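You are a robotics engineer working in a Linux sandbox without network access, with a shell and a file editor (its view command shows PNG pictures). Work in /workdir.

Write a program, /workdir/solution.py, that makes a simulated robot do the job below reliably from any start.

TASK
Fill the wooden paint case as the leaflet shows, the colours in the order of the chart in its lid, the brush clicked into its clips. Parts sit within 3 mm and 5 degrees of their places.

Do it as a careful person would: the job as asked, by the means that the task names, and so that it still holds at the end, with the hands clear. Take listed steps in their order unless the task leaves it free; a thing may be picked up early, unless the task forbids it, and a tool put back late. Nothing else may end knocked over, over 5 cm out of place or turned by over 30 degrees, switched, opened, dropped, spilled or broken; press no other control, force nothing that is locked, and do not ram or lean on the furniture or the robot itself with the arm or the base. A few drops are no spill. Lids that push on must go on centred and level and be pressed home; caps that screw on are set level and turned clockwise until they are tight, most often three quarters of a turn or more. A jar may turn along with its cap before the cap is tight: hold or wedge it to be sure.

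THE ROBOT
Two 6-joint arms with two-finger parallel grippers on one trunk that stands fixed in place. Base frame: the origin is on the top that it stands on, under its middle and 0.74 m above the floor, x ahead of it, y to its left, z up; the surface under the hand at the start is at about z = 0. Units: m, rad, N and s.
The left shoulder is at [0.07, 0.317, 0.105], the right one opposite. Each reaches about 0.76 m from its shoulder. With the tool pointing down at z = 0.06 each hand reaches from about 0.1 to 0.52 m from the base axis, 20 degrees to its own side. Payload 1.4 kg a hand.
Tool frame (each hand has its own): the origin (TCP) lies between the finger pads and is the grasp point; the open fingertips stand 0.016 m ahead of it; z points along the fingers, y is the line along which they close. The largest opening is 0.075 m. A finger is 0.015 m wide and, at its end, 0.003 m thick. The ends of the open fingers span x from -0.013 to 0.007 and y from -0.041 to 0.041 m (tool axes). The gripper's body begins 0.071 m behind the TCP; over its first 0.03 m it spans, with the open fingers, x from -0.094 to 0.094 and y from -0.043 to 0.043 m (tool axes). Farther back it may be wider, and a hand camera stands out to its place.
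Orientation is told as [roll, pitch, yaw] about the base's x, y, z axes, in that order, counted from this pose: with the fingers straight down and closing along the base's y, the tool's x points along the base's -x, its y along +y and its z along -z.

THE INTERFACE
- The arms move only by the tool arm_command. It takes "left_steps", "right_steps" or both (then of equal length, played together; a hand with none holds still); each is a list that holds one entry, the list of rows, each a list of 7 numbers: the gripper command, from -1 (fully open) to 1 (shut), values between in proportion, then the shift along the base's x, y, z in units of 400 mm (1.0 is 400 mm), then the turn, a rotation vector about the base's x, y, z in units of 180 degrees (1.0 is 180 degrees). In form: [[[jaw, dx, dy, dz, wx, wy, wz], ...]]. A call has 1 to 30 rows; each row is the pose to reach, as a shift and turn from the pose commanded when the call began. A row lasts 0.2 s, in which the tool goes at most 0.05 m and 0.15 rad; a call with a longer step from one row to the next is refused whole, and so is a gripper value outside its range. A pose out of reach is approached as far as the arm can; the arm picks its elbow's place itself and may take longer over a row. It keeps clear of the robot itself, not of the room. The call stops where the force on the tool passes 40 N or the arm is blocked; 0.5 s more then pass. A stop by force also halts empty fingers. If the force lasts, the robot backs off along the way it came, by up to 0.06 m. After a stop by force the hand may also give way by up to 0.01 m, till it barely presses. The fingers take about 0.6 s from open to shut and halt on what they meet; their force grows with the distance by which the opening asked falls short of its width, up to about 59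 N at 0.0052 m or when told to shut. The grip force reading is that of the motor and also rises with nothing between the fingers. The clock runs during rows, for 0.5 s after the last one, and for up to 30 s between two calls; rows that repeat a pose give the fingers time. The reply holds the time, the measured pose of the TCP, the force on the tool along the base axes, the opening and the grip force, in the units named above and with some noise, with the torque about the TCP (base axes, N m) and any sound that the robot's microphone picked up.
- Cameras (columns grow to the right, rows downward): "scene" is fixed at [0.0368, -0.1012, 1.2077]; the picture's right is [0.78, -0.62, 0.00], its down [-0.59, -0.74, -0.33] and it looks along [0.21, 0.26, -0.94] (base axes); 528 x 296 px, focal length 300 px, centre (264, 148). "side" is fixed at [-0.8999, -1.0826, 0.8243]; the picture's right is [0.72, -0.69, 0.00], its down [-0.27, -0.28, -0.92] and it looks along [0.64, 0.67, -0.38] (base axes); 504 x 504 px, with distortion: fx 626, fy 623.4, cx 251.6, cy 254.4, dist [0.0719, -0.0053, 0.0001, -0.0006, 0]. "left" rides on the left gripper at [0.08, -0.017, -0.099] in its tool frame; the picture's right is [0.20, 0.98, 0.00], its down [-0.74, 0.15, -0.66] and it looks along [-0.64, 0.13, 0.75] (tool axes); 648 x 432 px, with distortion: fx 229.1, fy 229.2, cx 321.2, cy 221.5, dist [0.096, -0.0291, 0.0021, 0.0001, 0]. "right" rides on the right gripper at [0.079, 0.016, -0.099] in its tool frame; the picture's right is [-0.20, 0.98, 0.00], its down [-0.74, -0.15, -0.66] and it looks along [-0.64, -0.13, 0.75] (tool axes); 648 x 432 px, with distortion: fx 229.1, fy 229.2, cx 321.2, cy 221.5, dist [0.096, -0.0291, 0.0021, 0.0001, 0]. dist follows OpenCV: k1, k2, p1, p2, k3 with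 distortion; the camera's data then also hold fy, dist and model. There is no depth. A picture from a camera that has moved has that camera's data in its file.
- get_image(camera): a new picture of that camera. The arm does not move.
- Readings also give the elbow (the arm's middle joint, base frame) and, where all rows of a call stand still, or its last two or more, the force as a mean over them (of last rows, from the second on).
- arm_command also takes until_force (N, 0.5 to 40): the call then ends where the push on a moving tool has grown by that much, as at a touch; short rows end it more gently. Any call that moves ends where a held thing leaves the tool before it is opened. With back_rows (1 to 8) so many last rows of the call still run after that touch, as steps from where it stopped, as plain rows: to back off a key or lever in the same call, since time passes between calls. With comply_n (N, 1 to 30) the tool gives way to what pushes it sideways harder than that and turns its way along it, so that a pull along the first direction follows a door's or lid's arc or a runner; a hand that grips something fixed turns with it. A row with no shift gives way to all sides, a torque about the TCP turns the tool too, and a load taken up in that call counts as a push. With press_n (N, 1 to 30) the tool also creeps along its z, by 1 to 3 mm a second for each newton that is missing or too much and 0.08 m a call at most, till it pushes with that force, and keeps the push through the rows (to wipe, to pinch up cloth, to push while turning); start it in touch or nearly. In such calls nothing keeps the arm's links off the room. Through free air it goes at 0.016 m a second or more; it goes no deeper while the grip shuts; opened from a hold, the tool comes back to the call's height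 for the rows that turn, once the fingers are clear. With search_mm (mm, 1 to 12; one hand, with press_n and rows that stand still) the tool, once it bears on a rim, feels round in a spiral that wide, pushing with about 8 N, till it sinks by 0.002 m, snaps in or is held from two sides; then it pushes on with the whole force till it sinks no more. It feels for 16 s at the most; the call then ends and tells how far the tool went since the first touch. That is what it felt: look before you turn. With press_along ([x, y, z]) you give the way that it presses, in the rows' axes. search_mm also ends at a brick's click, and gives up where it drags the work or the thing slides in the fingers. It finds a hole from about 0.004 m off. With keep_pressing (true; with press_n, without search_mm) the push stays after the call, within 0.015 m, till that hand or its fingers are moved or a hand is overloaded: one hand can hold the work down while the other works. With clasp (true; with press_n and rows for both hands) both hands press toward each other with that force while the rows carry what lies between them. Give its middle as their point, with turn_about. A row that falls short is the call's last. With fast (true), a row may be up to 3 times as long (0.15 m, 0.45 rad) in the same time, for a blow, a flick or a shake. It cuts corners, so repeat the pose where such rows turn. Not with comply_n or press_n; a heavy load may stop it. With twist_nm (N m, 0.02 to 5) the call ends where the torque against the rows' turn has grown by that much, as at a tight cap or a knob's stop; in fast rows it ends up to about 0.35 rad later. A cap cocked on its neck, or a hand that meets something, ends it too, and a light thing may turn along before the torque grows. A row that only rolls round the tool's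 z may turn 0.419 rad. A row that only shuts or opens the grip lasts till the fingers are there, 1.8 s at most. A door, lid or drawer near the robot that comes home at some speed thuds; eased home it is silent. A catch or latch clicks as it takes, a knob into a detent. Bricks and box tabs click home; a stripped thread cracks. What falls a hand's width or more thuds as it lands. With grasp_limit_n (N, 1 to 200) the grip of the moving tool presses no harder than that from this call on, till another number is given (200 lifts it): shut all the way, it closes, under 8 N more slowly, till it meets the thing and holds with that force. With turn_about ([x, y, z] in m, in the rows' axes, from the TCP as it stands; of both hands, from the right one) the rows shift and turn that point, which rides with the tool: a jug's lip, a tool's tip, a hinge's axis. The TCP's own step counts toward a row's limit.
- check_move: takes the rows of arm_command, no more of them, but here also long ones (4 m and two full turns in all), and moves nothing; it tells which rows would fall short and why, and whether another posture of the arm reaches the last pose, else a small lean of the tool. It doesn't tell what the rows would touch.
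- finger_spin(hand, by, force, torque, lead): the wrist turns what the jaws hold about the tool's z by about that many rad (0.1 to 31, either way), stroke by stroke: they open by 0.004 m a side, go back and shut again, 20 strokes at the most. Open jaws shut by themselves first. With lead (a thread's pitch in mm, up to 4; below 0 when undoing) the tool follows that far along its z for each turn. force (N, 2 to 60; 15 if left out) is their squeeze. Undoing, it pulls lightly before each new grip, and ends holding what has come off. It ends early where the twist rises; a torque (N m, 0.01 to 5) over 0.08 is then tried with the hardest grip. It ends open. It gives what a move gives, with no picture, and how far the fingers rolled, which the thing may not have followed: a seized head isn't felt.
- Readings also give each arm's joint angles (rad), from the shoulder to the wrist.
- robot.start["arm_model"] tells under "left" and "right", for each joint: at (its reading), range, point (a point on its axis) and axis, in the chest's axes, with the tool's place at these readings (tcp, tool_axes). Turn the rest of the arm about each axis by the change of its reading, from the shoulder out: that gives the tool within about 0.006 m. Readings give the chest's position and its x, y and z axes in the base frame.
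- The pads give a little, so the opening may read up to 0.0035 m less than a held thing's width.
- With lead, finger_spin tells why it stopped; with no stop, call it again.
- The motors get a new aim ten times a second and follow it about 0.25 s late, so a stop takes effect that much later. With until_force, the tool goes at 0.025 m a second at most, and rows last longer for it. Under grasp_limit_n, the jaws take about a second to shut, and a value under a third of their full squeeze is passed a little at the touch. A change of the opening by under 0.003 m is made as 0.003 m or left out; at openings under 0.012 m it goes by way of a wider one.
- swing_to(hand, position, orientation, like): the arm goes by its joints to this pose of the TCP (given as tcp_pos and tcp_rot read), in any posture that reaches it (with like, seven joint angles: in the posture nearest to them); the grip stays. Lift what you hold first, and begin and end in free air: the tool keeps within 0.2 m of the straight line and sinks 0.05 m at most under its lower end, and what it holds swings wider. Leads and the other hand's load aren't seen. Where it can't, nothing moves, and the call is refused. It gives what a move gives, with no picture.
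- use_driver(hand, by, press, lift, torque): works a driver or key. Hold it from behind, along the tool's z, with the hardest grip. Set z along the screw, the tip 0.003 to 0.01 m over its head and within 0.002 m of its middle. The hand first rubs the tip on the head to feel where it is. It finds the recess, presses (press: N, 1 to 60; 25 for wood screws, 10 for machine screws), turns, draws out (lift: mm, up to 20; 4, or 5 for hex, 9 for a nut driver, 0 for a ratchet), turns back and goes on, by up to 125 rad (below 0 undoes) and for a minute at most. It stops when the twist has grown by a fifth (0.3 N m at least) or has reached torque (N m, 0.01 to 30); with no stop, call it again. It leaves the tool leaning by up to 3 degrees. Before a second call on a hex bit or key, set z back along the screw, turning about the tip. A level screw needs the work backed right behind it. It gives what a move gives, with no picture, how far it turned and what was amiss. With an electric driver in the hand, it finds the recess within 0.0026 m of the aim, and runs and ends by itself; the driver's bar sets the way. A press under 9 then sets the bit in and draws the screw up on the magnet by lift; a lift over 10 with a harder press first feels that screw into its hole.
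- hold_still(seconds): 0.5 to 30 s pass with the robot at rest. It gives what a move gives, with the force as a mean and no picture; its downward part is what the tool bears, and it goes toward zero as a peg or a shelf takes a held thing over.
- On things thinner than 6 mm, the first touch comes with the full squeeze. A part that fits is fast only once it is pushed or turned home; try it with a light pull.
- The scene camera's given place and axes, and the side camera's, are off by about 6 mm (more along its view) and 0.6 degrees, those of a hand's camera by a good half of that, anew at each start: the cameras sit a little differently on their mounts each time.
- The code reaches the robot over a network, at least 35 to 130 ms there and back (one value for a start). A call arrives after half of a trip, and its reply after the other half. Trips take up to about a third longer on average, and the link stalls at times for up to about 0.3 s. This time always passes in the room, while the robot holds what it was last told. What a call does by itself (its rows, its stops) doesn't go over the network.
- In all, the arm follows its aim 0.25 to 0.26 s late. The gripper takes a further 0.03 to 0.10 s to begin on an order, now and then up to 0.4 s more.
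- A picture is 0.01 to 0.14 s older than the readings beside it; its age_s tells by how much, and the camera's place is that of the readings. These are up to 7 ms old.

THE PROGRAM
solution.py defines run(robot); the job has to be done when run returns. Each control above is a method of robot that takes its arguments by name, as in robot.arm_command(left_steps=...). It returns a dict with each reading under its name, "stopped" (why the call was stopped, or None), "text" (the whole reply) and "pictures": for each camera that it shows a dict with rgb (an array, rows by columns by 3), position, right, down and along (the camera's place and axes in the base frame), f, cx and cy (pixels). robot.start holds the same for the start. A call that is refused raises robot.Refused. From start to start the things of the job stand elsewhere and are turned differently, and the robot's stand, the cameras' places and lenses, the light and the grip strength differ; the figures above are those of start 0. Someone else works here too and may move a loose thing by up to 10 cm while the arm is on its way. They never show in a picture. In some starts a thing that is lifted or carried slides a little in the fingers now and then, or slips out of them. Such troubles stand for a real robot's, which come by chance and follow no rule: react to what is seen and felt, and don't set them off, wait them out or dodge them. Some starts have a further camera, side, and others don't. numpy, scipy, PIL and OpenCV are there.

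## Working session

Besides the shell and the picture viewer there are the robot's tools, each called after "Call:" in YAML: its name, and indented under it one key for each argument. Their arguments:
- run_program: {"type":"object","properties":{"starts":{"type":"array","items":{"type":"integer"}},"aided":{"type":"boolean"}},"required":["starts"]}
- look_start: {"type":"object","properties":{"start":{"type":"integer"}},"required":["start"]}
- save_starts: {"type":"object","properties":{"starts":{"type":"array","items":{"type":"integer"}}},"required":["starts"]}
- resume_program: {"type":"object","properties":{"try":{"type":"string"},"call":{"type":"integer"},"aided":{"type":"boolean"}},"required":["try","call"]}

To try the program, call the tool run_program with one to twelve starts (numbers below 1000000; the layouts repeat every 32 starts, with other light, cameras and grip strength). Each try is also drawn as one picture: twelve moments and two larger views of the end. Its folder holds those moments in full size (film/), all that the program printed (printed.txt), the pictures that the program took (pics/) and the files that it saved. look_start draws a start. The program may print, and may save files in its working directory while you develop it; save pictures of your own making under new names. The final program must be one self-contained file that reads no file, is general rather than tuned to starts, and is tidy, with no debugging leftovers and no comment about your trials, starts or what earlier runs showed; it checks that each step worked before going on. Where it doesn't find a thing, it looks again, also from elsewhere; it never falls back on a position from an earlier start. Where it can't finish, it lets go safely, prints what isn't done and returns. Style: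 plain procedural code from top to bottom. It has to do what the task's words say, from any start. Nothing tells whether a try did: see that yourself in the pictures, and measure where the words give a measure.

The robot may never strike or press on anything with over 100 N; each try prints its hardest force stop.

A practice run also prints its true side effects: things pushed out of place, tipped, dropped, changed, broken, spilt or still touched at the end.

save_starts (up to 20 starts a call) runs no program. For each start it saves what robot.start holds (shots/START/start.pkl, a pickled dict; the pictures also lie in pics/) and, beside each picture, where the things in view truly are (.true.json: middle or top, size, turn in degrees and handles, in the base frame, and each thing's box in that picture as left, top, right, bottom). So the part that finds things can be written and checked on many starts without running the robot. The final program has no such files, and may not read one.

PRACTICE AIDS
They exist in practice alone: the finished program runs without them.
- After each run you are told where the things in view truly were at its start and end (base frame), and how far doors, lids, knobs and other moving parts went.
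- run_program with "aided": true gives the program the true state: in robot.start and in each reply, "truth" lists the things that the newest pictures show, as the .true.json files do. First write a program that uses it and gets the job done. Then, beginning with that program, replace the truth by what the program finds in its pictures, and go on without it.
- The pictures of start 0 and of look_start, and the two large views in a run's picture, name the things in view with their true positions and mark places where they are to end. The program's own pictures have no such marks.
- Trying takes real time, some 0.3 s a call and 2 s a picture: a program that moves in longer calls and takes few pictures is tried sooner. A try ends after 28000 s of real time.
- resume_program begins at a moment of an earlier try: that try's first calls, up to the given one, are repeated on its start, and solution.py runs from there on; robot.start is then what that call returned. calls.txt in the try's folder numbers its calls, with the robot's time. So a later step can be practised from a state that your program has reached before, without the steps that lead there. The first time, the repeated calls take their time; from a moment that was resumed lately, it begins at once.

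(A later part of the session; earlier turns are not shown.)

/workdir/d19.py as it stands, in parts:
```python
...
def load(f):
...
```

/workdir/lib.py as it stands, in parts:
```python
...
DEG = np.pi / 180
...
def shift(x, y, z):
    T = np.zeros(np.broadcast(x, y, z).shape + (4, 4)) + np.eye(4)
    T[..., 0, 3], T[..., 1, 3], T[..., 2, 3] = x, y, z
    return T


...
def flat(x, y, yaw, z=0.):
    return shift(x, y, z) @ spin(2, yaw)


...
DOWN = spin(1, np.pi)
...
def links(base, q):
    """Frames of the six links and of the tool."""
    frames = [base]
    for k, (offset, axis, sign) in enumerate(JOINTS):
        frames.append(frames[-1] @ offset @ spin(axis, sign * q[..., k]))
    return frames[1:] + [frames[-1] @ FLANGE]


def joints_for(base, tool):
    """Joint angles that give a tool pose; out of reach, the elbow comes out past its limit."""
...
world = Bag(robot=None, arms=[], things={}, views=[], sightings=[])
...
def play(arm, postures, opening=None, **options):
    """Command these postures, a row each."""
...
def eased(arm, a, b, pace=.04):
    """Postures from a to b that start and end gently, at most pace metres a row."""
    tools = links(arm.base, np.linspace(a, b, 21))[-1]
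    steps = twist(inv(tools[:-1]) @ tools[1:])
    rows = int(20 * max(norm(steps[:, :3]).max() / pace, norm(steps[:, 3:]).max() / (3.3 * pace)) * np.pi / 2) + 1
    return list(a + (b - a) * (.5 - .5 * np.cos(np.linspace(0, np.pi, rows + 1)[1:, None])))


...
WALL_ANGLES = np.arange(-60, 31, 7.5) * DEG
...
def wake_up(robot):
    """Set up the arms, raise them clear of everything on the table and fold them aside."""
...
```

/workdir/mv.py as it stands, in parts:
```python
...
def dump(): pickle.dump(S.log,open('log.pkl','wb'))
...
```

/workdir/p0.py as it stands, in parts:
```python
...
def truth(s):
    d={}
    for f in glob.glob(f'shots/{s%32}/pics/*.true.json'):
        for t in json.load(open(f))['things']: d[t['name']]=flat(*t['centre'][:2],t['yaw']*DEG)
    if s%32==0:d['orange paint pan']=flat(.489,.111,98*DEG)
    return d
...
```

```bash
cd /workdir && cat src/f_fit.py src/g_find.py
```

```text
# ---------------------------------------------------------------- edges of the things (mm)
# A row holds a point, the edge's direction, the outward direction, and the contrast:
# 1 if the inner side is the brighter, -1 if the darker, 0 if that varies.

def line(a, b, outward, contrast, step=3):
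    a, b = np.array(a, float), np.array(b, float)
    length = norm(b - a)
    points = a + np.linspace(1.5, length - 1.5, max(3, int(length / step)))[:, None] * (b - a) / length
    return np.c_[points * MM, np.tile(np.r_[(b - a) / length, outward, contrast], (len(points), 1))]


def rectangle(x, y, half_x, half_y, z, contrast, step=3):
    return np.vstack([edge for s in (-1, 1) for edge in (
        line([x - half_x, y + s * half_y, z], [x + half_x, y + s * half_y, z], [0, s, 0], contrast, step),
        line([x + s * half_x, y - half_y, z], [x + s * half_x, y + half_y, z], [s, 0, 0], contrast, step))])


def circle(x, y, radius, z, contrast, count=32):
    a = np.arange(count) * 2 * np.pi / count
    c, s, zero = np.cos(a), np.sin(a), 0 * a
    return np.c_[np.c_[x + radius * c, y + radius * s, z + zero] * MM, -s, c, zero, c, s, zero, contrast + zero]


def moved_edges(T, edges):
    return np.c_[apply(T, edges[:, :3]), edges[:, 3:6] @ T[:3, :3].T, edges[:, 6:9] @ T[:3, :3].T, edges[:, 9]]


WELLS = [(30 * k - 90, y) for y in (38, -38) for k in range(7)]
PAINT = rectangle(0, 0, 10, 16, 16, -1)
EDGES = {
    'case': np.vstack([rectangle(0, 0, 148, 76, 26, 0, 7), rectangle(0, 0, 142, 70, 26, -1, 7),
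                       line([78, -70, 20], [78, 70, 20], [-1, 0, 0], 1, 6), rectangle(110, -50, 20.6, 7.6, 20, -1, 5),
                       circle(110, 46, 20.6, 20, -1, 20), circle(110, -2, 20.6, 20, -1, 20)]),
    'insert': np.vstack([rectangle(0, 0, 109.4, 69.4, 10, 1, 6)]
                        + [rectangle(x, y, 12.45, 18.4, 10, -1, 6) for x, y in WELLS]),
    'pan': np.vstack([PAINT, rectangle(0, 0, 12, 18, 16, 1)]),
}


def finger_edges(width):
    edges = []
    for s in (-1, 1):
        def at(x, y, z):
            return [x, s * (width / 2 / MM + y), z]
        knee = at(7.41, 7.07, -12.25)
        edges += [line(at(7.15, 2.41, 15.1), knee, [0, s, 0], -1, 2), line(knee, at(7.83, 17.36, -37.97), [0, s, 0], -1, 2),
                  line(at(-9.5, 0, 10.57), at(-27.5, 0, -13.84), [0, -s, 0], -1, 2),
                  line(at(7.23, -1.1, 14.22), at(7.23, 2.7, 14.22), [0, 0, 1], -1)]
    return np.vstack(edges)


# ---------------------------------------------------------------- fitting a thing's edges to a picture

def pixels(view, P):
    """Pixels of points that are given in the camera's frame."""
    z = np.maximum(P[..., 2], 1e-4)
    x, y = P[..., 0] / z, P[..., 1] / z
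    r = np.minimum(x * x + y * y, 3.)
    k1, k2, p1, p2, _ = view.lens
    gain = 1 + r * (k1 + k2 * r)
    return np.stack([x * gain + 2 * p1 * x * y + p2 * (r + 2 * x * x),
                     y * gain + 2 * p2 * x * y + p1 * (r + 2 * y * y)], -1) * view.focal + view.centre


def project(view, points):
    return pixels(view, apply(inv(view.pose), points))


def on_level(view, uv, z):
    """Where the rays of these pixels meet the height z, and how steeply."""
    rays = cv2.undistortPoints(((np.reshape(uv, (-1, 1, 2)) - view.centre) / view.focal), np.eye(3), view.lens)[:, 0]
    rays = np.c_[rays, np.ones(len(rays))] @ view.pose[:3, :3].T
    return view.pose[:3, 3] + rays * (z - view.pose[2, 3]) / np.minimum(rays[:, 2:], -1e-3), -rays[:, 2] / norm(rays)


def sample(image, uv, border=cv2.BORDER_REPLICATE):
    rows = np.clip(uv, -99, 9999).reshape(-1, uv.shape[-2], 2).astype(np.float32)
    return cv2.remap(image, rows, None, cv2.INTER_LINEAR, borderMode=border).reshape(uv.shape[:-1] + image.shape[2:])


def open_area(view):
    """Mask of the picture without the hand itself."""
    mask = np.pad(np.ones(np.array(view.rgb.shape[:2]) - 8, np.uint8), 4)
    if view.arm:
        points = finger_points(view.width)[:, :3].reshape(2, -1, 8, 3)
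        parts = [finger[k:k + 2].reshape(-1, 3) for finger in points for k in range(len(finger) - 1)]
        for part in parts + [grid([-.096, .003], np.linspace(-.05, .05, 5), [-.057, -.085])]:
            hull = cv2.convexHull(np.int32(np.round(pixels(view, apply(inv(true_mount(view.arm)), part)))))
            cv2.fillConvexPoly(mask, hull, 0)
        mask = cv2.erode(mask, np.ones((5, 5), np.uint8))
    return mask


def in_sight(view, points, blocks=(), slack=.0012):
    shrunk = [(pose, half - slack - .15 * np.array([r, r, 0]), r) for pose, half, r in blocks]
    seen = sample(view.mask, project(view, points), cv2.BORDER_CONSTANT) > 0
    return seen & (apply(inv(view.pose), points)[:, 2] > .03) & ~hidden(view.pose[None, :3, 3], points, shrunk)[0]


def edge_profiles(view, T, edges, reach):
    """Edge strength across each edge point, and how the point moves across with the pose T (in the camera's frame)."""
    E = moved_edges(T, edges)
    uv = pixels(view, E[:, :3])
    along = pixels(view, E[:, :3] + E[:, 3:6] * 1e-4) - uv
    along /= norm(along)[:, None] + 1e-12
    across = along[:, ::-1] * [1, -1]
    across *= np.where(((pixels(view, E[:, :3] + E[:, 6:9] * 1e-4) - uv) * across).sum(1) < 0, -1, 1)[:, None]
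    slope = ((pixels(view, apply(T @ motion(np.eye(6) * 1e-5), edges[:, :3])) - uv) * across).sum(2).T / 1e-5
    offsets = np.arange(-reach - 1, reach + 1.1, .5)
    strip = sum(sample(view.rgb, (uv + k * along)[:, None] + offsets[:, None] * across[:, None]) for k in (-1, 0, 1)) / 3
    step = strip[:, :-4] - strip[:, 4:]
    strength = np.where(edges[:, 9:] == 0, norm(step) / 1.7, step.mean(2) * edges[:, 9:])
    return offsets[2:-2], strength, slope


def fit_edges(view, T, edges, spread):
    """Fit a pose in the camera's frame that is known to within spread (a 6 x 6 root of its covariance).

    Returns the pose, the share of the edge points that were found, and the picture's evidence:
    rows and residuals that weigh a small change of the pose.
    """
    guess = T
    slope = edge_profiles(view, T, edges, 1)[2]
    reach = int(np.clip(2.5 * np.percentile(norm(slope @ spread), 90), 3, 40))
    offsets, strength, slope = edge_profiles(view, T, edges, reach)
    best, scale = np.zeros(6), 1.
    for _ in range(1 + int(np.log2(reach / 2))):
        width = 1 + 2 * int(reach * scale / 6)
        smooth = cv2.dilate(np.sqrt(np.clip(strength, 3, 40)).astype(np.float32), np.ones((1, width), np.uint8))
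        tries = np.vstack([best, best + scale * RANDOM.normal(size=(1200, 6))])
        index = np.clip(np.round((tries @ (slope @ spread).T + reach) * 2).astype(int), 0, len(offsets) - 1)
        best = tries[(smooth[np.arange(len(edges)), index].mean(1) - .03 * (tries ** 2).sum(1)).argmax()]
        scale /= 2
    T = T @ motion(spread @ best)
    to_prior = np.linalg.inv(spread)
    for reach in (3, 2.5, 2, 1.5, 1.5):
        offsets, strength, slope = edge_profiles(view, T, edges, reach + .5)
        peaks = (strength[:, 1:-1] >= strength[:, :-2]) & (strength[:, 1:-1] > strength[:, 2:])
        k = (peaks * np.minimum(strength[:, 1:-1], 40) * np.exp(-(offsets[1:-1] / reach) ** 2)).argmax(1)
        a, b, c = (strength[np.arange(len(k)), k + j] for j in range(3))
        miss = offsets[k + 1] + .25 * np.clip((a - c) / np.minimum(a - 2 * b + c, -1e-6), -1, 1)
        found = peaks[np.arange(len(k)), k] & (b > 4)
        weight = found * np.minimum(b / 15, 1) / (1 + (miss / (.45 * reach)) ** 2) ** 2
        weight *= min(1, 6 / np.sqrt(len(edges))) / .4 ** 2
        rows = np.c_[slope, edges[:, 9]]
        info = rows.T @ (rows * weight[:, None]) + np.diag([0] * 6 + [1 / .3 ** 2])
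        pull = rows.T @ (weight * miss)
        info, pull = info[:6, :6] - np.outer(info[6, :6], info[6, :6]) / info[6, 6], pull[:6] - info[6, :6] * pull[6] / info[6, 6]
        change = np.linalg.solve(info + to_prior.T @ to_prior, pull - to_prior.T @ to_prior @ twist(inv(guess) @ T))
        T = T @ motion(change)
    root = np.linalg.cholesky(info + np.eye(6)).T
    return Bag(pose=T, support=(found & (np.abs(miss) < 1.2)).mean(), root=root,
               residual=np.linalg.solve(root.T, pull - info @ change))


def adjoint(T):
    """Carries a small motion of the frame T over to the frame that T is given in."""
    A = np.zeros(T.shape[:-2] + (6, 6))
    A[..., :3, :3] = A[..., 3:, 3:] = T[..., :3, :3]
    A[..., :3, 3:] = np.cross(T[..., :3, 3, None], T[..., :3, :3], axis=-2)
    return A


def spread_of(sideways, upward, tilt, turn):
    return np.diag([sideways * MM, sideways * MM, upward * MM, tilt * DEG, tilt * DEG, turn * DEG])


# ---------------------------------------------------------------- calibration

def calibrate(rounds=3):
    """Adjust the arms' calibration, the cameras' poses and the things' poses to all sightings together."""
    views, sightings = world.views, world.sightings
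    bodies = list({id(s.body): s.body for s in sightings if s.body}.values())
    place = {id(x): 60 + 6 * k for k, x in enumerate(views + bodies)}
    for _ in range(rounds):
        spread = np.concatenate([CALIBRATION_SPREAD] * 2 + [VIEW_SPREAD] * len(views) + [BODY_SPREAD] * len(bodies))
        state = np.concatenate([a.cal for a in world.arms] + [v.slip for v in views] + [b.error for b in bodies])
        info, pull = np.diag(spread ** -2.), -state / spread ** 2
        slopes = pose_views()
        for s in sightings:
            view, arm = s.view, s.view.arm
            first = 30 * world.arms.index(arm)
            columns = np.arange(first, first + 30)
            if s.body:
                seen = inv(view.pose) @ s.body.pose
                slope = np.hstack([-adjoint(inv(seen)) @ slopes[id(view)], np.eye(6)])
                columns = np.r_[columns, place[id(view)] + np.arange(6), place[id(s.body)] + np.arange(6)]
            else:
                seen = inv(true_mount(arm))
                slope = np.c_[np.zeros((6, 24)), -adjoint(inv(seen))]
            s.miss = s.residual - s.root @ twist(inv(s.pose) @ seen)
            slope = s.root @ slope / (1 + s.miss @ s.miss / world.leniency) ** .75
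            info[np.ix_(columns, columns)] += slope.T @ slope
            pull[columns] += slope.T @ s.miss / (1 + s.miss @ s.miss / world.leniency) ** .75
        change = np.linalg.solve(info * spread * spread[:, None], pull * spread) * spread
        for k, arm in enumerate(world.arms):
            arm.cal = arm.cal + change[30 * k:30 * k + 30]
        for view in views:
            view.slip = view.slip + change[place[id(view)]:][:6]
        for body in bodies:
            step = change[place[id(body)]:][:6]
            body.pose, body.error = body.pose @ motion(step), body.error + step * (BODY_SPREAD < .01)
        world.leniency = max(12, world.leniency / 3)
    pose_views()


VIEW_SPREAD = np.array([.0004] * 3 + [.0015] * 3)
BODY_SPREAD = np.array([1, 1, .0001, .001, .001, 10])


def pose_views():
    """Bring the views' poses up to date; returns how each changes with its arm's calibration and its own slip."""
    slopes = {}
    for arm in world.arms:
        views = [v for v in world.views if v.arm is arm]
        if views:
            q, torque, way, slip = (np.array([getattr(v, key) for v in views]) for key in ('q', 'torque', 'way', 'slip'))
            poses = np.array([links(arm.base @ motion(cal[18:24]), q + joint_errors(cal, torque, way))[-1]
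                              @ motion(slip) @ arm.mount @ motion(cal[24:])
                              for cal in arm.cal + np.vstack([np.zeros(30), np.eye(30) * 1e-6])])
            change = twist(inv(poses[0]) @ poses[1:]) / 1e-6
            for k, view in enumerate(views):
                view.pose = poses[0, k]
                slopes[id(view)] = np.c_[change[:, k].T, adjoint(inv(true_mount(arm)))]
    return slopes


def paint_patches(view):
    """Plain patches of the size of a pan's paint: their rough poses and colours."""
    smooth = cv2.GaussianBlur(np.sqrt(view.rgb + 10) * 2, (0, 0), .8)
    ripple = np.sqrt((cv2.Sobel(smooth, cv2.CV_32F, 1, 0) ** 2 + cv2.Sobel(smooth, cv2.CV_32F, 0, 1) ** 2).sum(2))
    patches = []
    for limit in (3, 5, 8, 13):
        count, labels, stats, _ = cv2.connectedComponentsWithStats(np.uint8(ripple < limit), connectivity=4)
        for k in np.flatnonzero((stats[:, 4] > 20) & (stats[:, 4] < 9000)):
            x, y, w, h, _ = stats[k]
            inside = labels[y:y + h, x:x + w] == k
            grown = cv2.dilate(np.pad(np.uint8(inside), 2), np.ones((3, 3), np.uint8))
            outline = max(cv2.findContours(grown, cv2.RETR_EXTERNAL, cv2.CHAIN_APPROX_NONE)[0], key=len)[:, 0] + [x - 2, y - 2]
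            points, steep = on_level(view, outline, .016)
            points = np.float32(points[:, :2] / MM)
            centre, (a, b), angle = cv2.minAreaRect(points)
            short, long = sorted((a, b))
            pose = flat(centre[0] * MM, centre[1] * MM, (angle + 90 * (a > b)) * DEG)
            if (steep.min() > .4 and 12 < short < 28 and max(23, 1.2 * short) < long < 42
                    and cv2.contourArea(points) > .78 * a * b and view.mask[y:y + h, x:x + w][inside].all()
                    and all(norm((pose - p.pose)[:2, 3]) > .012 for p in patches)):
                patches.append(Bag(pose=pose, colour=np.median(view.rgb[y:y + h, x:x + w][inside], 0)))
    return patches


# ---------------------------------------------------------------- finding things by their colours

def probes(points, *labels):
    """Points of a thing (mm) with the colours that they may show."""
    return np.array(points, float) * MM, np.isin(np.arange(7), labels)


def outline(half_x, half_y, z, count=4):
    along = np.linspace(-1, 1, count)
    return np.vstack([grid(along * half_x, [-half_y, half_y], [z]), grid([-half_x, half_x], along[1:-1] * half_y, [z])])


def on_lid(x, y, z):
    return apply(LID, grid(x, y, z) * MM) / MM


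def on_sheet(y, z):
    return apply(SHEET, grid([0], y, z) * MM) / MM


ROUND = circle(0, 0, 1, 0, 0, 12)[:, :3] / MM
PROBES = {
    'case': [probes(np.vstack([outline(143, 72, 24, 5), outline(100, 30, 10, 3)]), WOOD, PINK),
             probes(on_lid([-140, -50, 50, 140], [12], [146]), WOOD, PINK),
             probes(np.vstack([grid([-120, -40, 40, 120], [-88], [12]), grid([-160, 160], [-50, 0, 50], [12])]), TABLE)],
    'leaflet': [probes(on_sheet(np.linspace(-202, 202, 6), [10, 30]), PALE), probes(on_sheet([-202, 202], [80, 160, 240]), PALE),
                probes(grid([-7, -25], np.linspace(-200, 200, 5), [0]), TABLE),
                probes(grid([5, 20], [218, 235], [6]), TABLE), probes(grid([5, 20], [-218, -235], [6]), TABLE)],
    'insert': [probes(np.vstack([outline(106, 66, 10, 5), outline(70, 12, 10, 3)]), PALE),
               probes(np.vstack([outline(116, 76, 6, 5), outline(130, 90, 6)]), TABLE, WOOD)],
    'eraser': [probes(np.vstack([outline(18, 5, 25), outline(18, 5, 12, 2)]), PINK),
               probes(np.vstack([outline(24, 12, 27), outline(26, 14, 10, 2)]), TABLE, PALE, WOOD, OTHER)],
    'dipper': [probes(np.vstack([ROUND * 17.5, ROUND[::3] * 8]) + [0, 0, 34], PALE, OTHER),
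               probes(ROUND * 23 + [0, 0, 34], TABLE, WOOD)],
    'brush': [probes(grid([-50, -30, -10, 10, 30], [0], [0]), GREEN), probes(grid(np.linspace(-78, 37, 12), [0], [0]), GREEN, OTHER),
              probes(grid([45, 55, 65, 75], [0], [0]), WOOD, PINK),
              probes(np.vstack([grid([-75, -55, 55, 75], [-7, 7], [0]), grid([-91, 91], [0], [0])]), TABLE, PALE)],
}


def agreement(kind, views, poses):
    """For each pose and each group of probes, how well the views bear it out (0.5 where unseen)."""
    points = apply(poses, np.vstack([p for p, _ in PROBES[kind]]))
    allowed = np.vstack([np.tile(a, (len(p), 1)) for p, a in PROBES[kind]])
    votes, count = np.zeros((2,) + points.shape[:2])
    centres = poses[:, :3, 3] + [0, 0, .015]
    for view in views:
        ray = view.pose[:3, 3] - centres
        weight = np.minimum(1, (.3 / norm(ray)) ** 2) * np.clip(ray[:, 2] / norm(ray) / .3 - 1, 0, 1)
        use = np.flatnonzero((weight > .05) & ~hidden(view.pose[None, :3, 3], centres, tall_blocks(kind))[0])
        P = apply(inv(view.pose), points[use])
        uv = np.clip(pixels(view, P) + .5, 0, np.array(view.labels.shape[::-1]) - 1).astype(int)
        labels = view.labels[uv[..., 1], uv[..., 0]] * (P[..., 2] > .03)
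        votes[use] += weight[use, None] * allowed[np.arange(len(allowed)), labels]
        count[use] += weight[use, None] * (labels > 0)
    share = (votes + .02) / (count + .04)
    ends = np.cumsum([len(p) for p, _ in PROBES[kind]])
    return np.stack([group.mean(1) for group in np.split(share, ends[:-1], 1)], 1)


def vacant(poses, name):
    """Whether these poses lie within the workspace and off all other things."""
    balls = np.c_[poses[:, :2, 3], np.full(len(poses), .008), np.full(len(poses), .005)]
    return (distances(balls[:, None], standing(skip=[name])) > 0) & (norm(poses[:, :2, 3] - [.06, 0]) < 1.1)


def search(thing, views, rest=np.eye(4), near=None):
    """The pose, resting as given, in which the views show this thing best, and its agreement."""
    points, allowed = PROBES[thing.kind][0]
    points = apply(rest, points)
    seeds = []
    for view in views:
        spots = np.argwhere(allowed[view.labels[::2, ::2]])[:, ::-1] * 2.
        if len(spots):
            ground, steep = on_level(view, spots[RANDOM.integers(len(spots), size=min(2000, 3 * len(spots)))], points[:, 2].mean())
            seeds += list(ground[steep > .4])
    seeds = np.reshape(seeds, (-1, 3))
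    yaws = RANDOM.uniform(-np.pi, np.pi, len(seeds)) / (3 if thing.kind == 'leaflet' else 1)
    anchor = points[RANDOM.integers(len(points), size=len(seeds))]
    poses = flat(seeds[:, 0], seeds[:, 1], yaws) @ shift(-anchor[:, 0], -anchor[:, 1], 0)
    if near is not None:
        poses = poses[norm(poses[:, :2, 3] - near[:2, 3]) < .16]
    poses = RANDOM.permutation(poses[vacant(poses, thing.name)])[:4000] if len(poses) else poses
    if not len(poses):
        return None, 0
    scores = agreement(thing.kind, views, poses @ rest).mean(1)
    size = np.ptp(points[:, :2], axis=0).max()
    for step, keep in enumerate((40, 30, 20, 10, 6, 4, 3, 2, 1)):
        poses = poses[np.argsort(-scores)[:keep]]
        jolt = RANDOM.normal(size=(3, len(poses), 20 + 6 * step)) * .65 ** step
        jolt[:, :, 0] = 0
        tries = poses[:, None] @ flat(.12 * size * jolt[0], .12 * size * jolt[1], .3 * jolt[2])
        scores = agreement(thing.kind, views, tries.reshape(-1, 4, 4) @ rest).mean(1) * vacant(tries.reshape(-1, 4, 4), thing.name)
        scores = scores.reshape(tries.shape[:2])
        poses, scores = tries[np.arange(len(poses)), scores.argmax(1)], scores.max(1)
    return poses[0] @ rest, scores[0]


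# The colours of the chart, in its order, as they look where the table looks like TABLE_COLOUR.
CHART = {'yellow': (222, 200, 36), 'orange': (222, 112, 50), 'red': (194, 57, 50), 'pink': (218, 103, 156),
         'purple': (92, 58, 140), 'blue': (56, 80, 158), 'teal': (48, 138, 140), 'green': (70, 137, 63),
         'gold': (175, 137, 57), 'beige': (218, 180, 131), 'brown': (102, 71, 60), 'grey': (115, 120, 127),
         'black': (46, 43, 43), 'white': (242, 243, 239)}
TABLE_COLOUR = np.array([128, 142, 156.])


def colour_misfit(tint):
    """How far a tint, taken relative to the table's, is from each colour of the chart."""
    return norm((tint[..., None, :] - tints(np.array(list(CHART.values()), float)) + tints(TABLE_COLOUR)) * [1, 1.3, .8])


def labels_at(view, points):
    uv = np.clip(project(view, points) + .5, 0, np.array(view.labels.shape[::-1]) - 1).astype(int)
    return view.labels[uv[..., 1], uv[..., 0]]


def loose_pans(view):
    """Pans that stand on the table in this view, each with its pose and its tint."""
    pans = []
    for patch in paint_patches(view):
        around = labels_at(view, apply(patch.pose, outline(22, 28, 12, 5) * MM))
        if (around == TABLE).sum() >= max(5, .45 * (around != UNSEEN).sum()):
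            fit = fit_edges(view, inv(view.pose) @ patch.pose, EDGES['pan'], spread_of(2, 4, 2, 6))
            if fit.support > .45:
                pans.append(Bag(view=view, seen=fit.pose, tint=tints(patch.colour) - view.table))
    return pans
```

```bash
cd /workdir && for f in p0.py p1.py p4.py p5.py t1.py fake.py f2.py mont.py; do echo "=== $f"; cat $f; done
```

```text
=== p0.py
from lib import *
import lib,pickle,json,glob,time
from mont import mont
np.set_printoptions(precision=2,suppress=True,linewidth=170)
COL='yellow orange red pink purple blue teal green gold beige brown grey black white'.split()
def truth(s):
    d={}
    for f in glob.glob(f'shots/{s%32}/pics/*.true.json'):
        for t in json.load(open(f))['things']: d[t['name']]=flat(*t['centre'][:2],t['yaw']*DEG)
    if s%32==0:d['orange paint pan']=flat(.489,.111,98*DEG)
    return d
def setup(st):
    world.arms=[];world.views=[];world.sightings=[];world.leniency=3e4
    for name,side in(('left',1),('right',-1)):
        mount=inv(read_tool(st,name))@camera_pose(st['pictures'][name])
        world.arms.append(Bag(name=name,side=side,base=shift(.06,.3*side,0),mount=mount,cal=np.zeros(30),way=0,q=np.zeros(6),width=.075,held=None))
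def loadlog(f):
    st,log,r=pickle.load(open(f,'rb'));setup(st);V=[]
    for h,p,way,aim,q,tr in log:
        a=world.arms[h=='right'];a.way=way;V.append(as_view(p,a))
    return st,V
def u8(a):return np.ascontiguousarray(a[...,::-1].clip(0,255).astype(np.uint8))
def tablecol(v):
    L=np.log(v.rgb[::4,::4]+5);m=(L[...,2]-L[...,0]>.08)&(np.abs(L[...,1]-(L[...,0]+L[...,2])/2)<.1)&(L[...,1]>4.1)&(v.mask[::4,::4]>0)
    return np.median(v.rgb[::4,::4][m],0),m.mean()
def loadcal(s):
    st,V=loadlog(f'runs/007_start{s}/log.pkl');c=pickle.load(open(f'runs/007_start{s}/cal.pkl','rb'))
    for a,x in zip(world.arms,c[-1]):a.cal=x
    for v,(p,sl) in zip(V,c):v.pose=p;v.slip=sl;v.mask=open_area(v)
    return st,V,{k:c[-2]@T for k,T in truth(s).items()}
=== p1.py
from p0 import *
data=[]
for s in(0,9,13,29,31):
    st,V=loadlog(f'runs/007_start{s}/log.pkl');tr=truth(s);t0=time.time();world.views=V
    B={c:Bag(pose=tr[c+' paint pan'].copy(),error=np.zeros(6)) for c in COL};n=0
    for v in V:
        a=v.arm;f=fit_edges(v,inv(true_mount(a)),finger_edges(v.width),np.diag([.003]*3+[.004]*3));v.fs=f.support
        if f.support>.6:f.view=v;f.body=None;world.sightings.append(f)
    calibrate(3);world.leniency=3e4
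    for v in V:
        v.mask=open_area(v)
        for p in paint_patches(v):
            f=fit_edges(v,inv(v.pose)@p.pose,EDGES['pan'],spread_of(2,6,3,6));n+=1
            d=[norm((B[c].pose-p.pose)[:2,3])+.03*abs(np.sin(heading(p.pose)-heading(B[c].pose))) for c in COL];c=COL[np.argmin(d)]
            if min(d)<.045 and f.support>.5:
                if np.cos(heading(p.pose)-heading(B[c].pose))<0:f=fit_edges(v,f.pose@spin(2,np.pi),EDGES['pan'],spread_of(1,6,3,3))
                f.view=v;f.body=B[c];f.c=c;f.col=p.colour;world.sightings.append(f)
    t1=time.time();calibrate(12);S=[f for f in world.sightings if f.body];chi=np.array([f.miss@f.miss for f in S])
    ok=[c for c in COL if any(f.c==c for f in S)];A=np.array([tr[c+' paint pan'][:2,3] for c in ok]);Bm=np.array([B[c].pose[:2,3] for c in ok])
    a,b=(A-A.mean(0))@[1,1j],(Bm-Bm.mean(0))@[1,1j];ang=np.angle((b*a.conj()).sum());W=flat(*Bm.mean(0),ang)@shift(*-A.mean(0),0);print('world',twist(W)[:2]*1e3,ang/DEG)
    e=np.array([twist(inv(W@tr[c+' paint pan'])@B[c].pose) for c in ok])
    print(s,n,len(S),'chi',np.percentile(chi,[50,80,90]),'fing',np.median([v.fs for v in V]),np.median([f.miss@f.miss for f in world.sightings if not f.body]).round(1),'err',np.abs(e[:,:2]).max(1)*1e3,'t',round(t1-t0,1),round(time.time()-t1,1))
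    if 0:print('   ',a.cal[:6]/DEG,a.cal[21:23]/DEG,a.cal[24:27]*1e3,a.cal[27:]/DEG)
    data+=[(s,f.c,f.col,tablecol(f.view)[0],f.support) for f in S if f.miss@f.miss<40]
    pickle.dump([(v.pose,v.slip) for v in V]+[W,[a.cal for a in world.arms]],open(f'runs/007_start{s}/cal.pkl','wb'))
pickle.dump(data,open('coldata.pkl','wb'))
=== p4.py
from p0 import *
import sys
ims=[];cols={c:[] for c in COL}
for s in(0,9,13,29,31):
    st,V,tr=loadcal(s);world.views=[]
    for v in V:sort_colours(v);world.views.append(v)
    world.things={n:Bag(name=n,kind=n.strip('12'),pose=None) for n in('case','leaflet','insert','brush','eraser','dipper1','dipper2')};n=[0,0,0]
    for v in V:
        for p in loose_pans(v):
            T=v.pose@p.seen;d=[norm((tr[c+' paint pan']-T)[:2,3]) for c in COL];k=np.argmin(d)
            if d[k]>.01:n[2]+=1;print('   false',T[:3,3],COL[colour_misfit(p.tint).argmin()],colour_misfit(p.tint).min().round(2));continue
            n[int(colour_misfit(p.tint).argmin()!=k)]+=1;cols[COL[k]].append(p.tint);world.things[COL[k]]=Bag(name=COL[k],kind='pan',pose=tr[COL[k]+' paint pan'])
    o=[]
    for name in list(world.things)[:7]:
        t=world.things[name];t0=time.time();P,sc=search(t,V,shift(0,0,.017*(name=='brush')));e=''
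        g=agreement(t.kind,V,P[None])[0]
        if sc>.7:t.pose=P
        if name in('case','insert'):e=twist(inv(tr['wooden paint case' if name=='case' else 'white pan insert'])@P)[[0,1,5]]*[1e3,1e3,57.3]
        o.append(f'{name} {sc:.2f}/{g.min():.2f} {e} {time.time()-t0:.1f}s')
    print(s,n,*o)
    for v in (V[1],V[2],V[16]):
        im=u8(v.rgb)
        for t in world.things.values():
            if t.pose is not None and t.kind!='pan':
                for k,(p,a) in enumerate(PROBES[t.kind]):
                    for u in project(v,apply(t.pose,p)):
                        if np.abs(u).max()<999:cv2.circle(im,tuple(np.int32(u*16)),18,(255,0,0) if a[TABLE] else (0,255,0),-1,cv2.LINE_AA,4)
        ims.append(im[:280])
for c in COL:
    X=np.array(cols[c]);m=np.median(X,0)+tints(TABLE_COLOUR);G=m[2];S=2*(G-m[1]);print(c,(np.exp([(S+m[0])/2,G,(S-m[0])/2])-8).round(),X.std(0),end='; ')
cv2.imwrite('v/a.png',mont(ims,3))
=== p5.py
from p0 import *
for s in range(32):
    d=pickle.load(open(f'shots/{s}/start.pkl','rb'));world.table_reach=np.zeros(len(WALL_ANGLES));v=as_view(d['pictures']['scene']);extend_table(v);print(s,world.table_reach[[0,3,8,12]],end='')
ims=[]
for s in(29,13):
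    st,V,tr=loadcal(s);world.things={n:Bag(name=n,kind=n,pose=None) for n in('case','leaflet')}
    world.things['case'].pose=tr['wooden paint case'];P,sc=search(world.things['leaflet'],V);print(sc,P[:2,3],heading(P)/DEG)
    y,z=np.meshgrid(np.arange(240,-240,-1),np.arange(360,-10,-1));pts=apply(P@SHEET,np.stack([0*y,y,z],-1)*MM)
    I=np.array([np.where(sample(v.mask,project(v,pts),cv2.BORDER_CONSTANT)[...,None]>0,sample(v.rgb,project(v,pts)),np.nan) for v in V[:9]])
    im=u8(np.nan_to_num(np.nanmedian(I,0)));im[10::50,::2]=(0,0,255);im[::2,40::50]=(0,0,255);ims.append(cv2.resize(im,None,fx=1.5,fy=1.5))
cv2.imwrite('v/a.png',mont(ims,2))
=== t1.py
import pickle
def run(robot):
    world.things={n:Bag(kind=n,pose=None) for n in('case','leaflet')}
    wake_up(robot);log=[]
    for arm in world.arms:
        cells=grid(np.arange(.04,.8,.035),np.arange(-.85,.86,.035),[.01]);cells=cells[(norm(cells-arm.base[:3,3])<.7)&(cells[:,1]*arm.side>-.15)&(cells[:,1]*arm.side<.72)]
        w=np.ones(len(cells))
        for k in range(9):
            sc,_,q=best_outlooks(arm,cells,w)[0];travel(arm,q)
            r=robot.get_image(camera=arm.name);v=as_view(arm,r['pictures'][arm.name]);w*=1-.6*sight_quality(v.pose[None],cells)[0]
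            log.append((arm.name,r['pictures'][arm.name],arm.way,arm.aim,arm.q,r.get('truth')))
    park(arm)
    r=robot.get_image(camera='scene')
    pickle.dump((robot.start,log,r),open('log.pkl','wb'))
    print(robot.hold_still(seconds=.5)['clock'])
=== fake.py
# kinematic stand-in for the robot, for catching programming errors
import pickle,sys,time,numpy as np
import solution as L
class Robot:
    class Refused(Exception):pass
    def __init__(s,n):
        s.start=pickle.load(open(f'shots/{n}/start.pkl','rb'));s.T={h:L.read_tool(s.start,h) for h in('left','right')};s.E={h:L.inv(s.T[h])@L.camera_pose(s.start['pictures'][h]) for h in s.T};s.t=0
    def rep(s):
        r=dict(s.start,clock=s.t)
        for h,T in s.T.items():r[h+'_tcp_pos']=T[:3,3];r[h+'_tcp_rot']=L.Rotation.from_matrix((T@L.DOWN)[:3,:3]).as_euler('xyz')
        return r
    def swing_to(s,hand,position,orientation):s.T[hand]=L.read_tool({'a_tcp_pos':position,'a_tcp_rot':orientation},'a');return s.rep()
    def hold_still(s,seconds):return s.rep()
    def arm_command(s,**k):
        for h in s.T:
            if h+'_steps' in k:
                r=np.array(k[h+'_steps'][0]);M=L.motion(np.c_[r[:,1:4]*.4,r[:,4:]*np.pi]);d=L.twist(L.inv(np.vstack([np.eye(4)[None],M[:-1]]))@M)
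                assert L.norm(d[:,:3]).max()<.05 and L.norm(d[:,3:]).max()<.15 and len(r)<=30
                T=s.T[h].copy();T[:3,:3]=M[-1,:3,:3]@T[:3,:3];T[:3,3]+=M[-1,:3,3];s.T[h]=T;s.t+=.2*len(r)+.5
        return s.rep()
    def get_image(s,camera):
        p=dict(s.start['pictures'][camera])
        if camera in s.T:T=s.T[camera]@s.E[camera];p.update(position=T[:3,3],right=T[:3,0],down=T[:3,1],along=T[:3,2])
        return {'pictures':{camera:p}}
t=time.time();L.run(Robot(int(sys.argv[1])));print(time.time()-t)
=== f2.py
from f1 import *
def rough(kind):
    _,half,rd=BLOCKS[kind][0];Y,L,Rr=grid(np.arange(0,360,15)*DEG,np.arange(-48,61,12)*DEG,np.arange(-24,25,6)*DEG).T
    T=spin(2,Y)@spin(0,Rr)@spin(1,L)@DOWN;s,c=np.abs(np.sin(Y)),np.abs(np.cos(Y))
    w=np.where(rd>0,2*half[0],np.minimum(2*(half[0]*s+half[1]*c),np.minimum((2*half[0]+.024*c)/(s+1e-6),(2*half[1]+.024*s)/(c+1e-6))))
    w=np.ceil((w*np.cos(Rr)+.008*np.abs(np.sin(Rr)))/.004-1e-6)*.004
    low=apply(T,TIP)[...,2].min(1);rise=(w+.008)/2*np.abs(np.sin(Rr));pad=apply(T,[[0,0,.012]])[:,0]
    z=np.maximum(.001+rise,2*half[2]-.012-rise);okk=z+rise<2*half[2]-.004
    P=shift(-pad[:,0],-pad[:,1],z-low)@T
    return P[okk],w[okk],((L/.5)**2+(Rr/.2)**2)[okk],np.c_[Y,L,Rr][okk]
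RG=rough('pan');print(len(RG[0]))
def rfeas(T,bl):
    best=(99,)
    for a in arms:
        P,W,cost,ang=RG
        for w in set(W):
            i=np.flatnonzero(W==w);G=T@P[i];c=clearance(a,readings_for(a,G),w+.008,bl);i=i[c>0];G=G[c>0]
            if not len(i):continue
            c=np.maximum(*[np.minimum(*[clearance(a,readings_for(a,F(d)),w+.008,bl) for d in(.012,.028)]) for F in(lambda d:G@shift(0,0,-d),lambda d:shift(0,0,d)@G)])
            if (c>0).any():k=i[c>0][cost[i[c>0]].argmin()];best=min(best,(round(cost[k],1),a.name[0],tuple((ang[k]/DEG).round().astype(int).tolist()),int((c>0).sum())))
    return best
X={0:'bla',3:'tea',7:'bla',8:'tea',9:'bei',11:'bro',14:'pin gree',15:'whi',16:'gol',18:'yel',20:'gree grey',21:'ora',22:'pin',23:'pin',24:'pin gol gree grey bla',31:'blu bro'}
for s,ns in X.items():
    tr=truth(s);P={n:flat(*t['centre'][:2],t['yaw']*DEG) for n,t in tr.items()};C=P['wooden paint case']
    for n in ns.split():
        m=[k for k in P if k.startswith(n)][0];o=[]
        for sh in(0,.04):
            bl=BLOCKS['stand']+placed('case',C@shift(0,-sh,0))+[b for k in P if k!=m and k.endswith('pan') for b in placed('pan',P[k])]
            o.append(rfeas(P[m],bl))
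        print(s,n,(inv(C)@P[m])[:2,3].round(3),*o)
=== mont.py
import sys, cv2, numpy as np
def mont(ims, cols):
    h=max(i.shape[0] for i in ims); w=max(i.shape[1] for i in ims)
    rows=(len(ims)+cols-1)//cols
    M=np.zeros((rows*h,cols*w,3),np.uint8)
    for k,i in enumerate(ims):
        if i.ndim==2: i=np.dstack([i]*3)
        M[k//cols*h:k//cols*h+i.shape[0],k%cols*w:k%cols*w+i.shape[1]]=i
    return M
if __name__=='__main__':
    out=sys.argv[1]; cols=int(sys.argv[2]); sc=float(sys.argv[3])
    ims=[]
    for f in sys.argv[4:]:
        i=cv2.imread(f); i=cv2.resize(i,None,fx=sc,fy=sc,interpolation=cv2.INTER_CUBIC if sc>1 else cv2.INTER_AREA)
        cv2.putText(i,f[-28:],(3,12),0,0.4,(0,255,255),1); ims.append(i)
    cv2.imwrite(out,mont(ims,cols))
```

View /workdir/start0/pics/000_side.png

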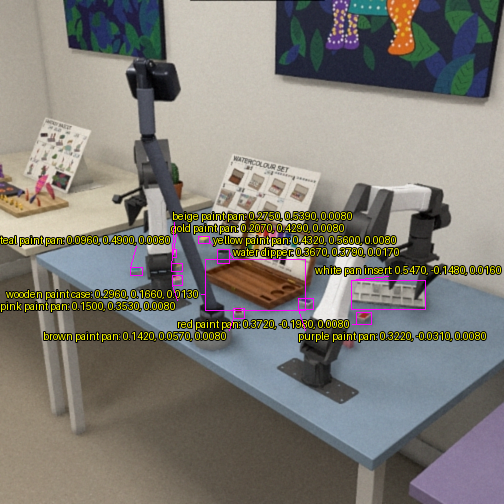

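View /workdir/start0/pics/000_scene.png

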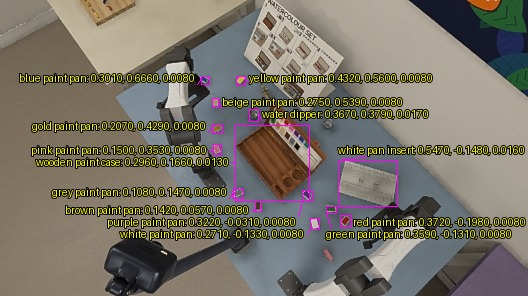

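```bash
cd /workdir && cat src/[a-g]_*.py > lib.py && cat > t2.py <<'E'
import pickle
def run(robot):
    world.things={n:Bag(kind=n,pose=None) for n in('case','leaflet')}
    world.table_reach=np.full(len(WALL_ANGLES),.9)
    wake_up(robot);log=[]
    arm=world.arms[1];arm.parked=False
    q0=joints_for(arm.base,flat(.42,-.42,0,.08)@DOWN)
    hi=q0-[0,.5,0,0,0,0]
    play(arm,eased(arm,arm.aim,hi)+eased(arm,hi,q0))
    rng=np.random.default_rng(1)
    def do(tag,tgt,P):
        play(arm,P);log.append((tag,tgt,arm.aim.copy(),arm.q.copy()))
    for trial in range(8):
        tgt=q0+rng.normal(size=6)*.05
        for mode in 'ABCDE':
            away=tgt+rng.normal(size=6)*.06
            play(arm,eased(arm,arm.aim,away))
            do(mode,tgt,eased(arm,arm.aim,tgt,.015)+[tgt])
            for it in range(4):
                a=arm.aim+(tgt-arm.q)
                if mode=='A':P=[a,a]
                if mode=='B':
                    a=tgt if it==0 else a
                    P=[a+x*DEG*np.array([1,1,-1,1,1,1]) for x in(.7,-.6,.5,-.4,.32,-.25,.18,-.12,.06,0,0)]
                if mode=='C':
                    a=tgt if it==0 else a
                    P=[a+x*DEG*np.array([1,-1,-1,1,1,1]) for x in(1,1,.6,.3,.1,0,0)]
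                if mode=='D':
                    a=tgt if it==0 else a
                    P=[a+x*DEG*np.array([1,1,-1,1,1,1]) for x in(.6,.6,-.45,-.45,.3,.3,-.2,-.2,.1,.1,0,0)]
                if mode=='E':
                    a=tgt if it==0 else a
                    P=[a+x*DEG*np.array([1,-1,-1,1,1,1]) for x in(1,1,0,0)]
                do(mode,tgt,P)
    pickle.dump(log,open('log.pkl','wb'))
E
cat lib.py t2.py > solution.py; python3 - <<'E'
from p0 import *
for s in (0,9,13,19):print(s,{k[:5]:T[:2,3].round(2).tolist() for k,T in truth(s).items() if T[1,3]<-.1})
E
```

```text
0 {'white': [0.27, -0.13], 'red p': [0.37, -0.2], 'green': [0.36, -0.13]}
9 {'white': [0.19, -0.22], 'orang': [0.59, -0.14], 'red p': [0.26, -0.23], 'purpl': [0.35, -0.51], 'green': [0.18, -0.29], 'brown': [0.28, -0.32]}
13 {'white': [0.43, -0.38], 'orang': [0.3, -0.2], 'red p': [0.18, -0.23], 'purpl': [0.34, -0.1], 'green': [0.24, -0.28]}
19 {'white': [0.52, -0.29], 'orang': [0.37, -0.24], 'red p': [0.27, -0.25]}
```

Call:
run_program:
  starts: [0]

```text
start 0: the program ran to its end; ended at 472 s after 245 calls; force stops 0; side effects: none; picture: runs/008_start0/film.png
truly, at the start (base frame, m): wooden paint case middle [0.296, 0.166, 0.013], turned -89.0 degrees; white pan insert middle [0.547, -0.148, 0.016], turned 124.0 degrees; yellow paint pan middle [0.432, 0.56, 0.008], turned -72.0 degrees; red paint pan middle [0.372, -0.198, 0.008], turned -81.0 degrees; pink paint pan middle [0.15, 0.353, 0.008], turned 165.0 degrees; purple paint pan middle [0.322, -0.031, 0.008], turned 8.0 degrees; blue paint pan middle [0.301, 0.666, 0.008], turned 27.0 degrees; teal paint pan middle [0.096, 0.49, 0.008], turned 62.0 degrees; green paint pan middle [0.359, -0.131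, 0.008], turned -131.0 degrees; gold paint pan middle [0.207, 0.429, 0.008], turned 95.0 degrees; beige paint pan middle [0.275, 0.539, 0.008], turned -37.0 degrees; brown paint pan middle [0.142, 0.057, 0.008], turned -37.0 degrees; grey paint pan middle [0.108, 0.147, 0.008], turned 81.0 degrees; black paint pan middle [0.42, 0.205, 0.008], turned 103.0 degrees; white paint pan middle [0.271, -0.133, 0.008], turned 155.0 degrees; water dipper middle [0.367, 0.379, 0.017], turned 37.0 degrees
truly, at the end (base frame, m): wooden paint case middle [0.296, 0.166, 0.013], turned -89.0 degrees; white pan insert middle [0.547, -0.148, 0.016], turned 124.0 degrees; yellow paint pan middle [0.432, 0.56, 0.008], turned -72.0 degrees; red paint pan middle [0.372, -0.198, 0.008], turned -81.0 degrees; pink paint pan middle [0.15, 0.353, 0.008], turned 165.0 degrees; purple paint pan middle [0.322, -0.031, 0.008], turned 8.0 degrees; blue paint pan middle [0.301, 0.666, 0.008], turned 27.0 degrees; teal paint pan middle [0.096, 0.49, 0.008], turned 62.0 degrees; green paint pan middle [0.359, -0.131, 0.008], turned -131.0 degrees; gold paint pan middle [0.207, 0.429, 0.008], turned 95.0 degrees; beige paint pan middle [0.275, 0.539, 0.008], turned -37.0 degrees; brown paint pan middle [0.142, 0.057, 0.008], turned -37.0 degrees; grey paint pan middle [0.108, 0.147, 0.008], turned 81.0 degrees; black paint pan middle [0.42, 0.205, 0.008], turned 103.0 degrees; white paint pan middle [0.271, -0.133, 0.008], turned 155.0 degrees; water dipper middle [0.367, 0.379, 0.017], turned 37.0 degrees
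```

```bash
cd /workdir && cat > a2.py <<'E'
from p0 import *
import sys
log=pickle.load(open(sys.argv[1],'rb'));B=shift(.06,-.3,0)
for m in sorted({l[0] for l in log}):
    L=[l for l in log if l[0]==m];n=len(L)//8
    E=np.array([l[3]-l[2] for l in L]).reshape(8,n,6)/DEG
    M=np.array([(links(B,l[3])[-1]-links(B,l[1])[-1])[:3,3] for l in L]).reshape(8,n,3)*1e3
    print(m,'lag mean',E[:,1:].mean((0,1)),'sd within',E[:,1:].std(1,ddof=1).mean(0),'between',E[:,1:].mean(1).std(0))
    print('   xy rms by it',np.sqrt((M[...,:2]**2).sum(2).mean(0)),'z',np.sqrt((M[...,2]**2).mean(0)),'first lag',E[:,0].mean(0),E[:,0].std(0))
E
python3 a2.py runs/008_start0/log.pkl
```

```text
A lag mean [-0.27  0.5  -0.51 -0.85  0.38 -0.15] sd within [0.05 0.2  0.26 0.18 0.08 0.13] between [0.27 0.51 0.46 1.92 0.81 0.14]
   xy rms by it [11.47  1.46  0.73  0.95  0.49] z [2.7  1.63 0.73 1.31 1.25] first lag [-0.21  0.25 -0.45 -0.86  0.23 -0.13] [0.22 0.46 0.41 2.06 0.66 0.22]
B lag mean [-0.15  0.35 -0.49 -0.87  0.45 -0.11] sd within [0.07 0.13 0.21 0.16 0.11 0.1 ] between [0.22 0.41 0.37 2.   0.7  0.1 ]
   xy rms by it [11.61 11.53  0.83  0.77  0.83] z [2.67 3.17 1.04 0.98 0.99] first lag [-0.18  0.22 -0.27 -1.08  0.5  -0.22] [0.29 0.4  0.34 1.95 0.61 0.19]
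C lag mean [-0.1   0.11 -0.59 -1.41  0.84 -0.01] sd within [0.11 0.16 0.27 0.2  0.19 0.2 ] between [0.27 0.45 0.45 2.13 0.76 0.21]
   xy rms by it [14.07 13.88  0.75  0.78  0.8 ] z [3.91 3.09 1.15 0.93 0.88] first lag [-0.2   0.49 -0.6  -1.41  0.56 -0.2 ] [0.32 0.56 0.4  2.22 0.6  0.33]
D lag mean [-0.24  0.39 -0.48 -1.49  0.62 -0.18] sd within [0.05 0.13 0.2  0.16 0.11 0.13] between [0.28 0.52 0.52 2.11 0.77 0.24]
   xy rms by it [14.42 14.35  0.88  0.86  0.65] z [3.88 3.69 0.86 0.65 0.98] first lag [-0.27  0.33 -0.27 -1.78  0.62 -0.29] [0.27 0.54 0.53 2.33 0.9  0.33]
E lag mean [-0.09  0.04 -0.53 -1.46  0.73 -0.07] sd within [0.07 0.17 0.29 0.22 0.09 0.13] between [0.28 0.48 0.49 2.13 0.74 0.23]
   xy rms by it [14.27 14.35  1.18  0.68  0.93] z [4.61 2.42 0.94 0.89 1.19] first lag [-0.25  0.48 -0.43 -1.63  0.58 -0.21] [0.32 0.47 0.25 2.41 0.71 0.42]
```

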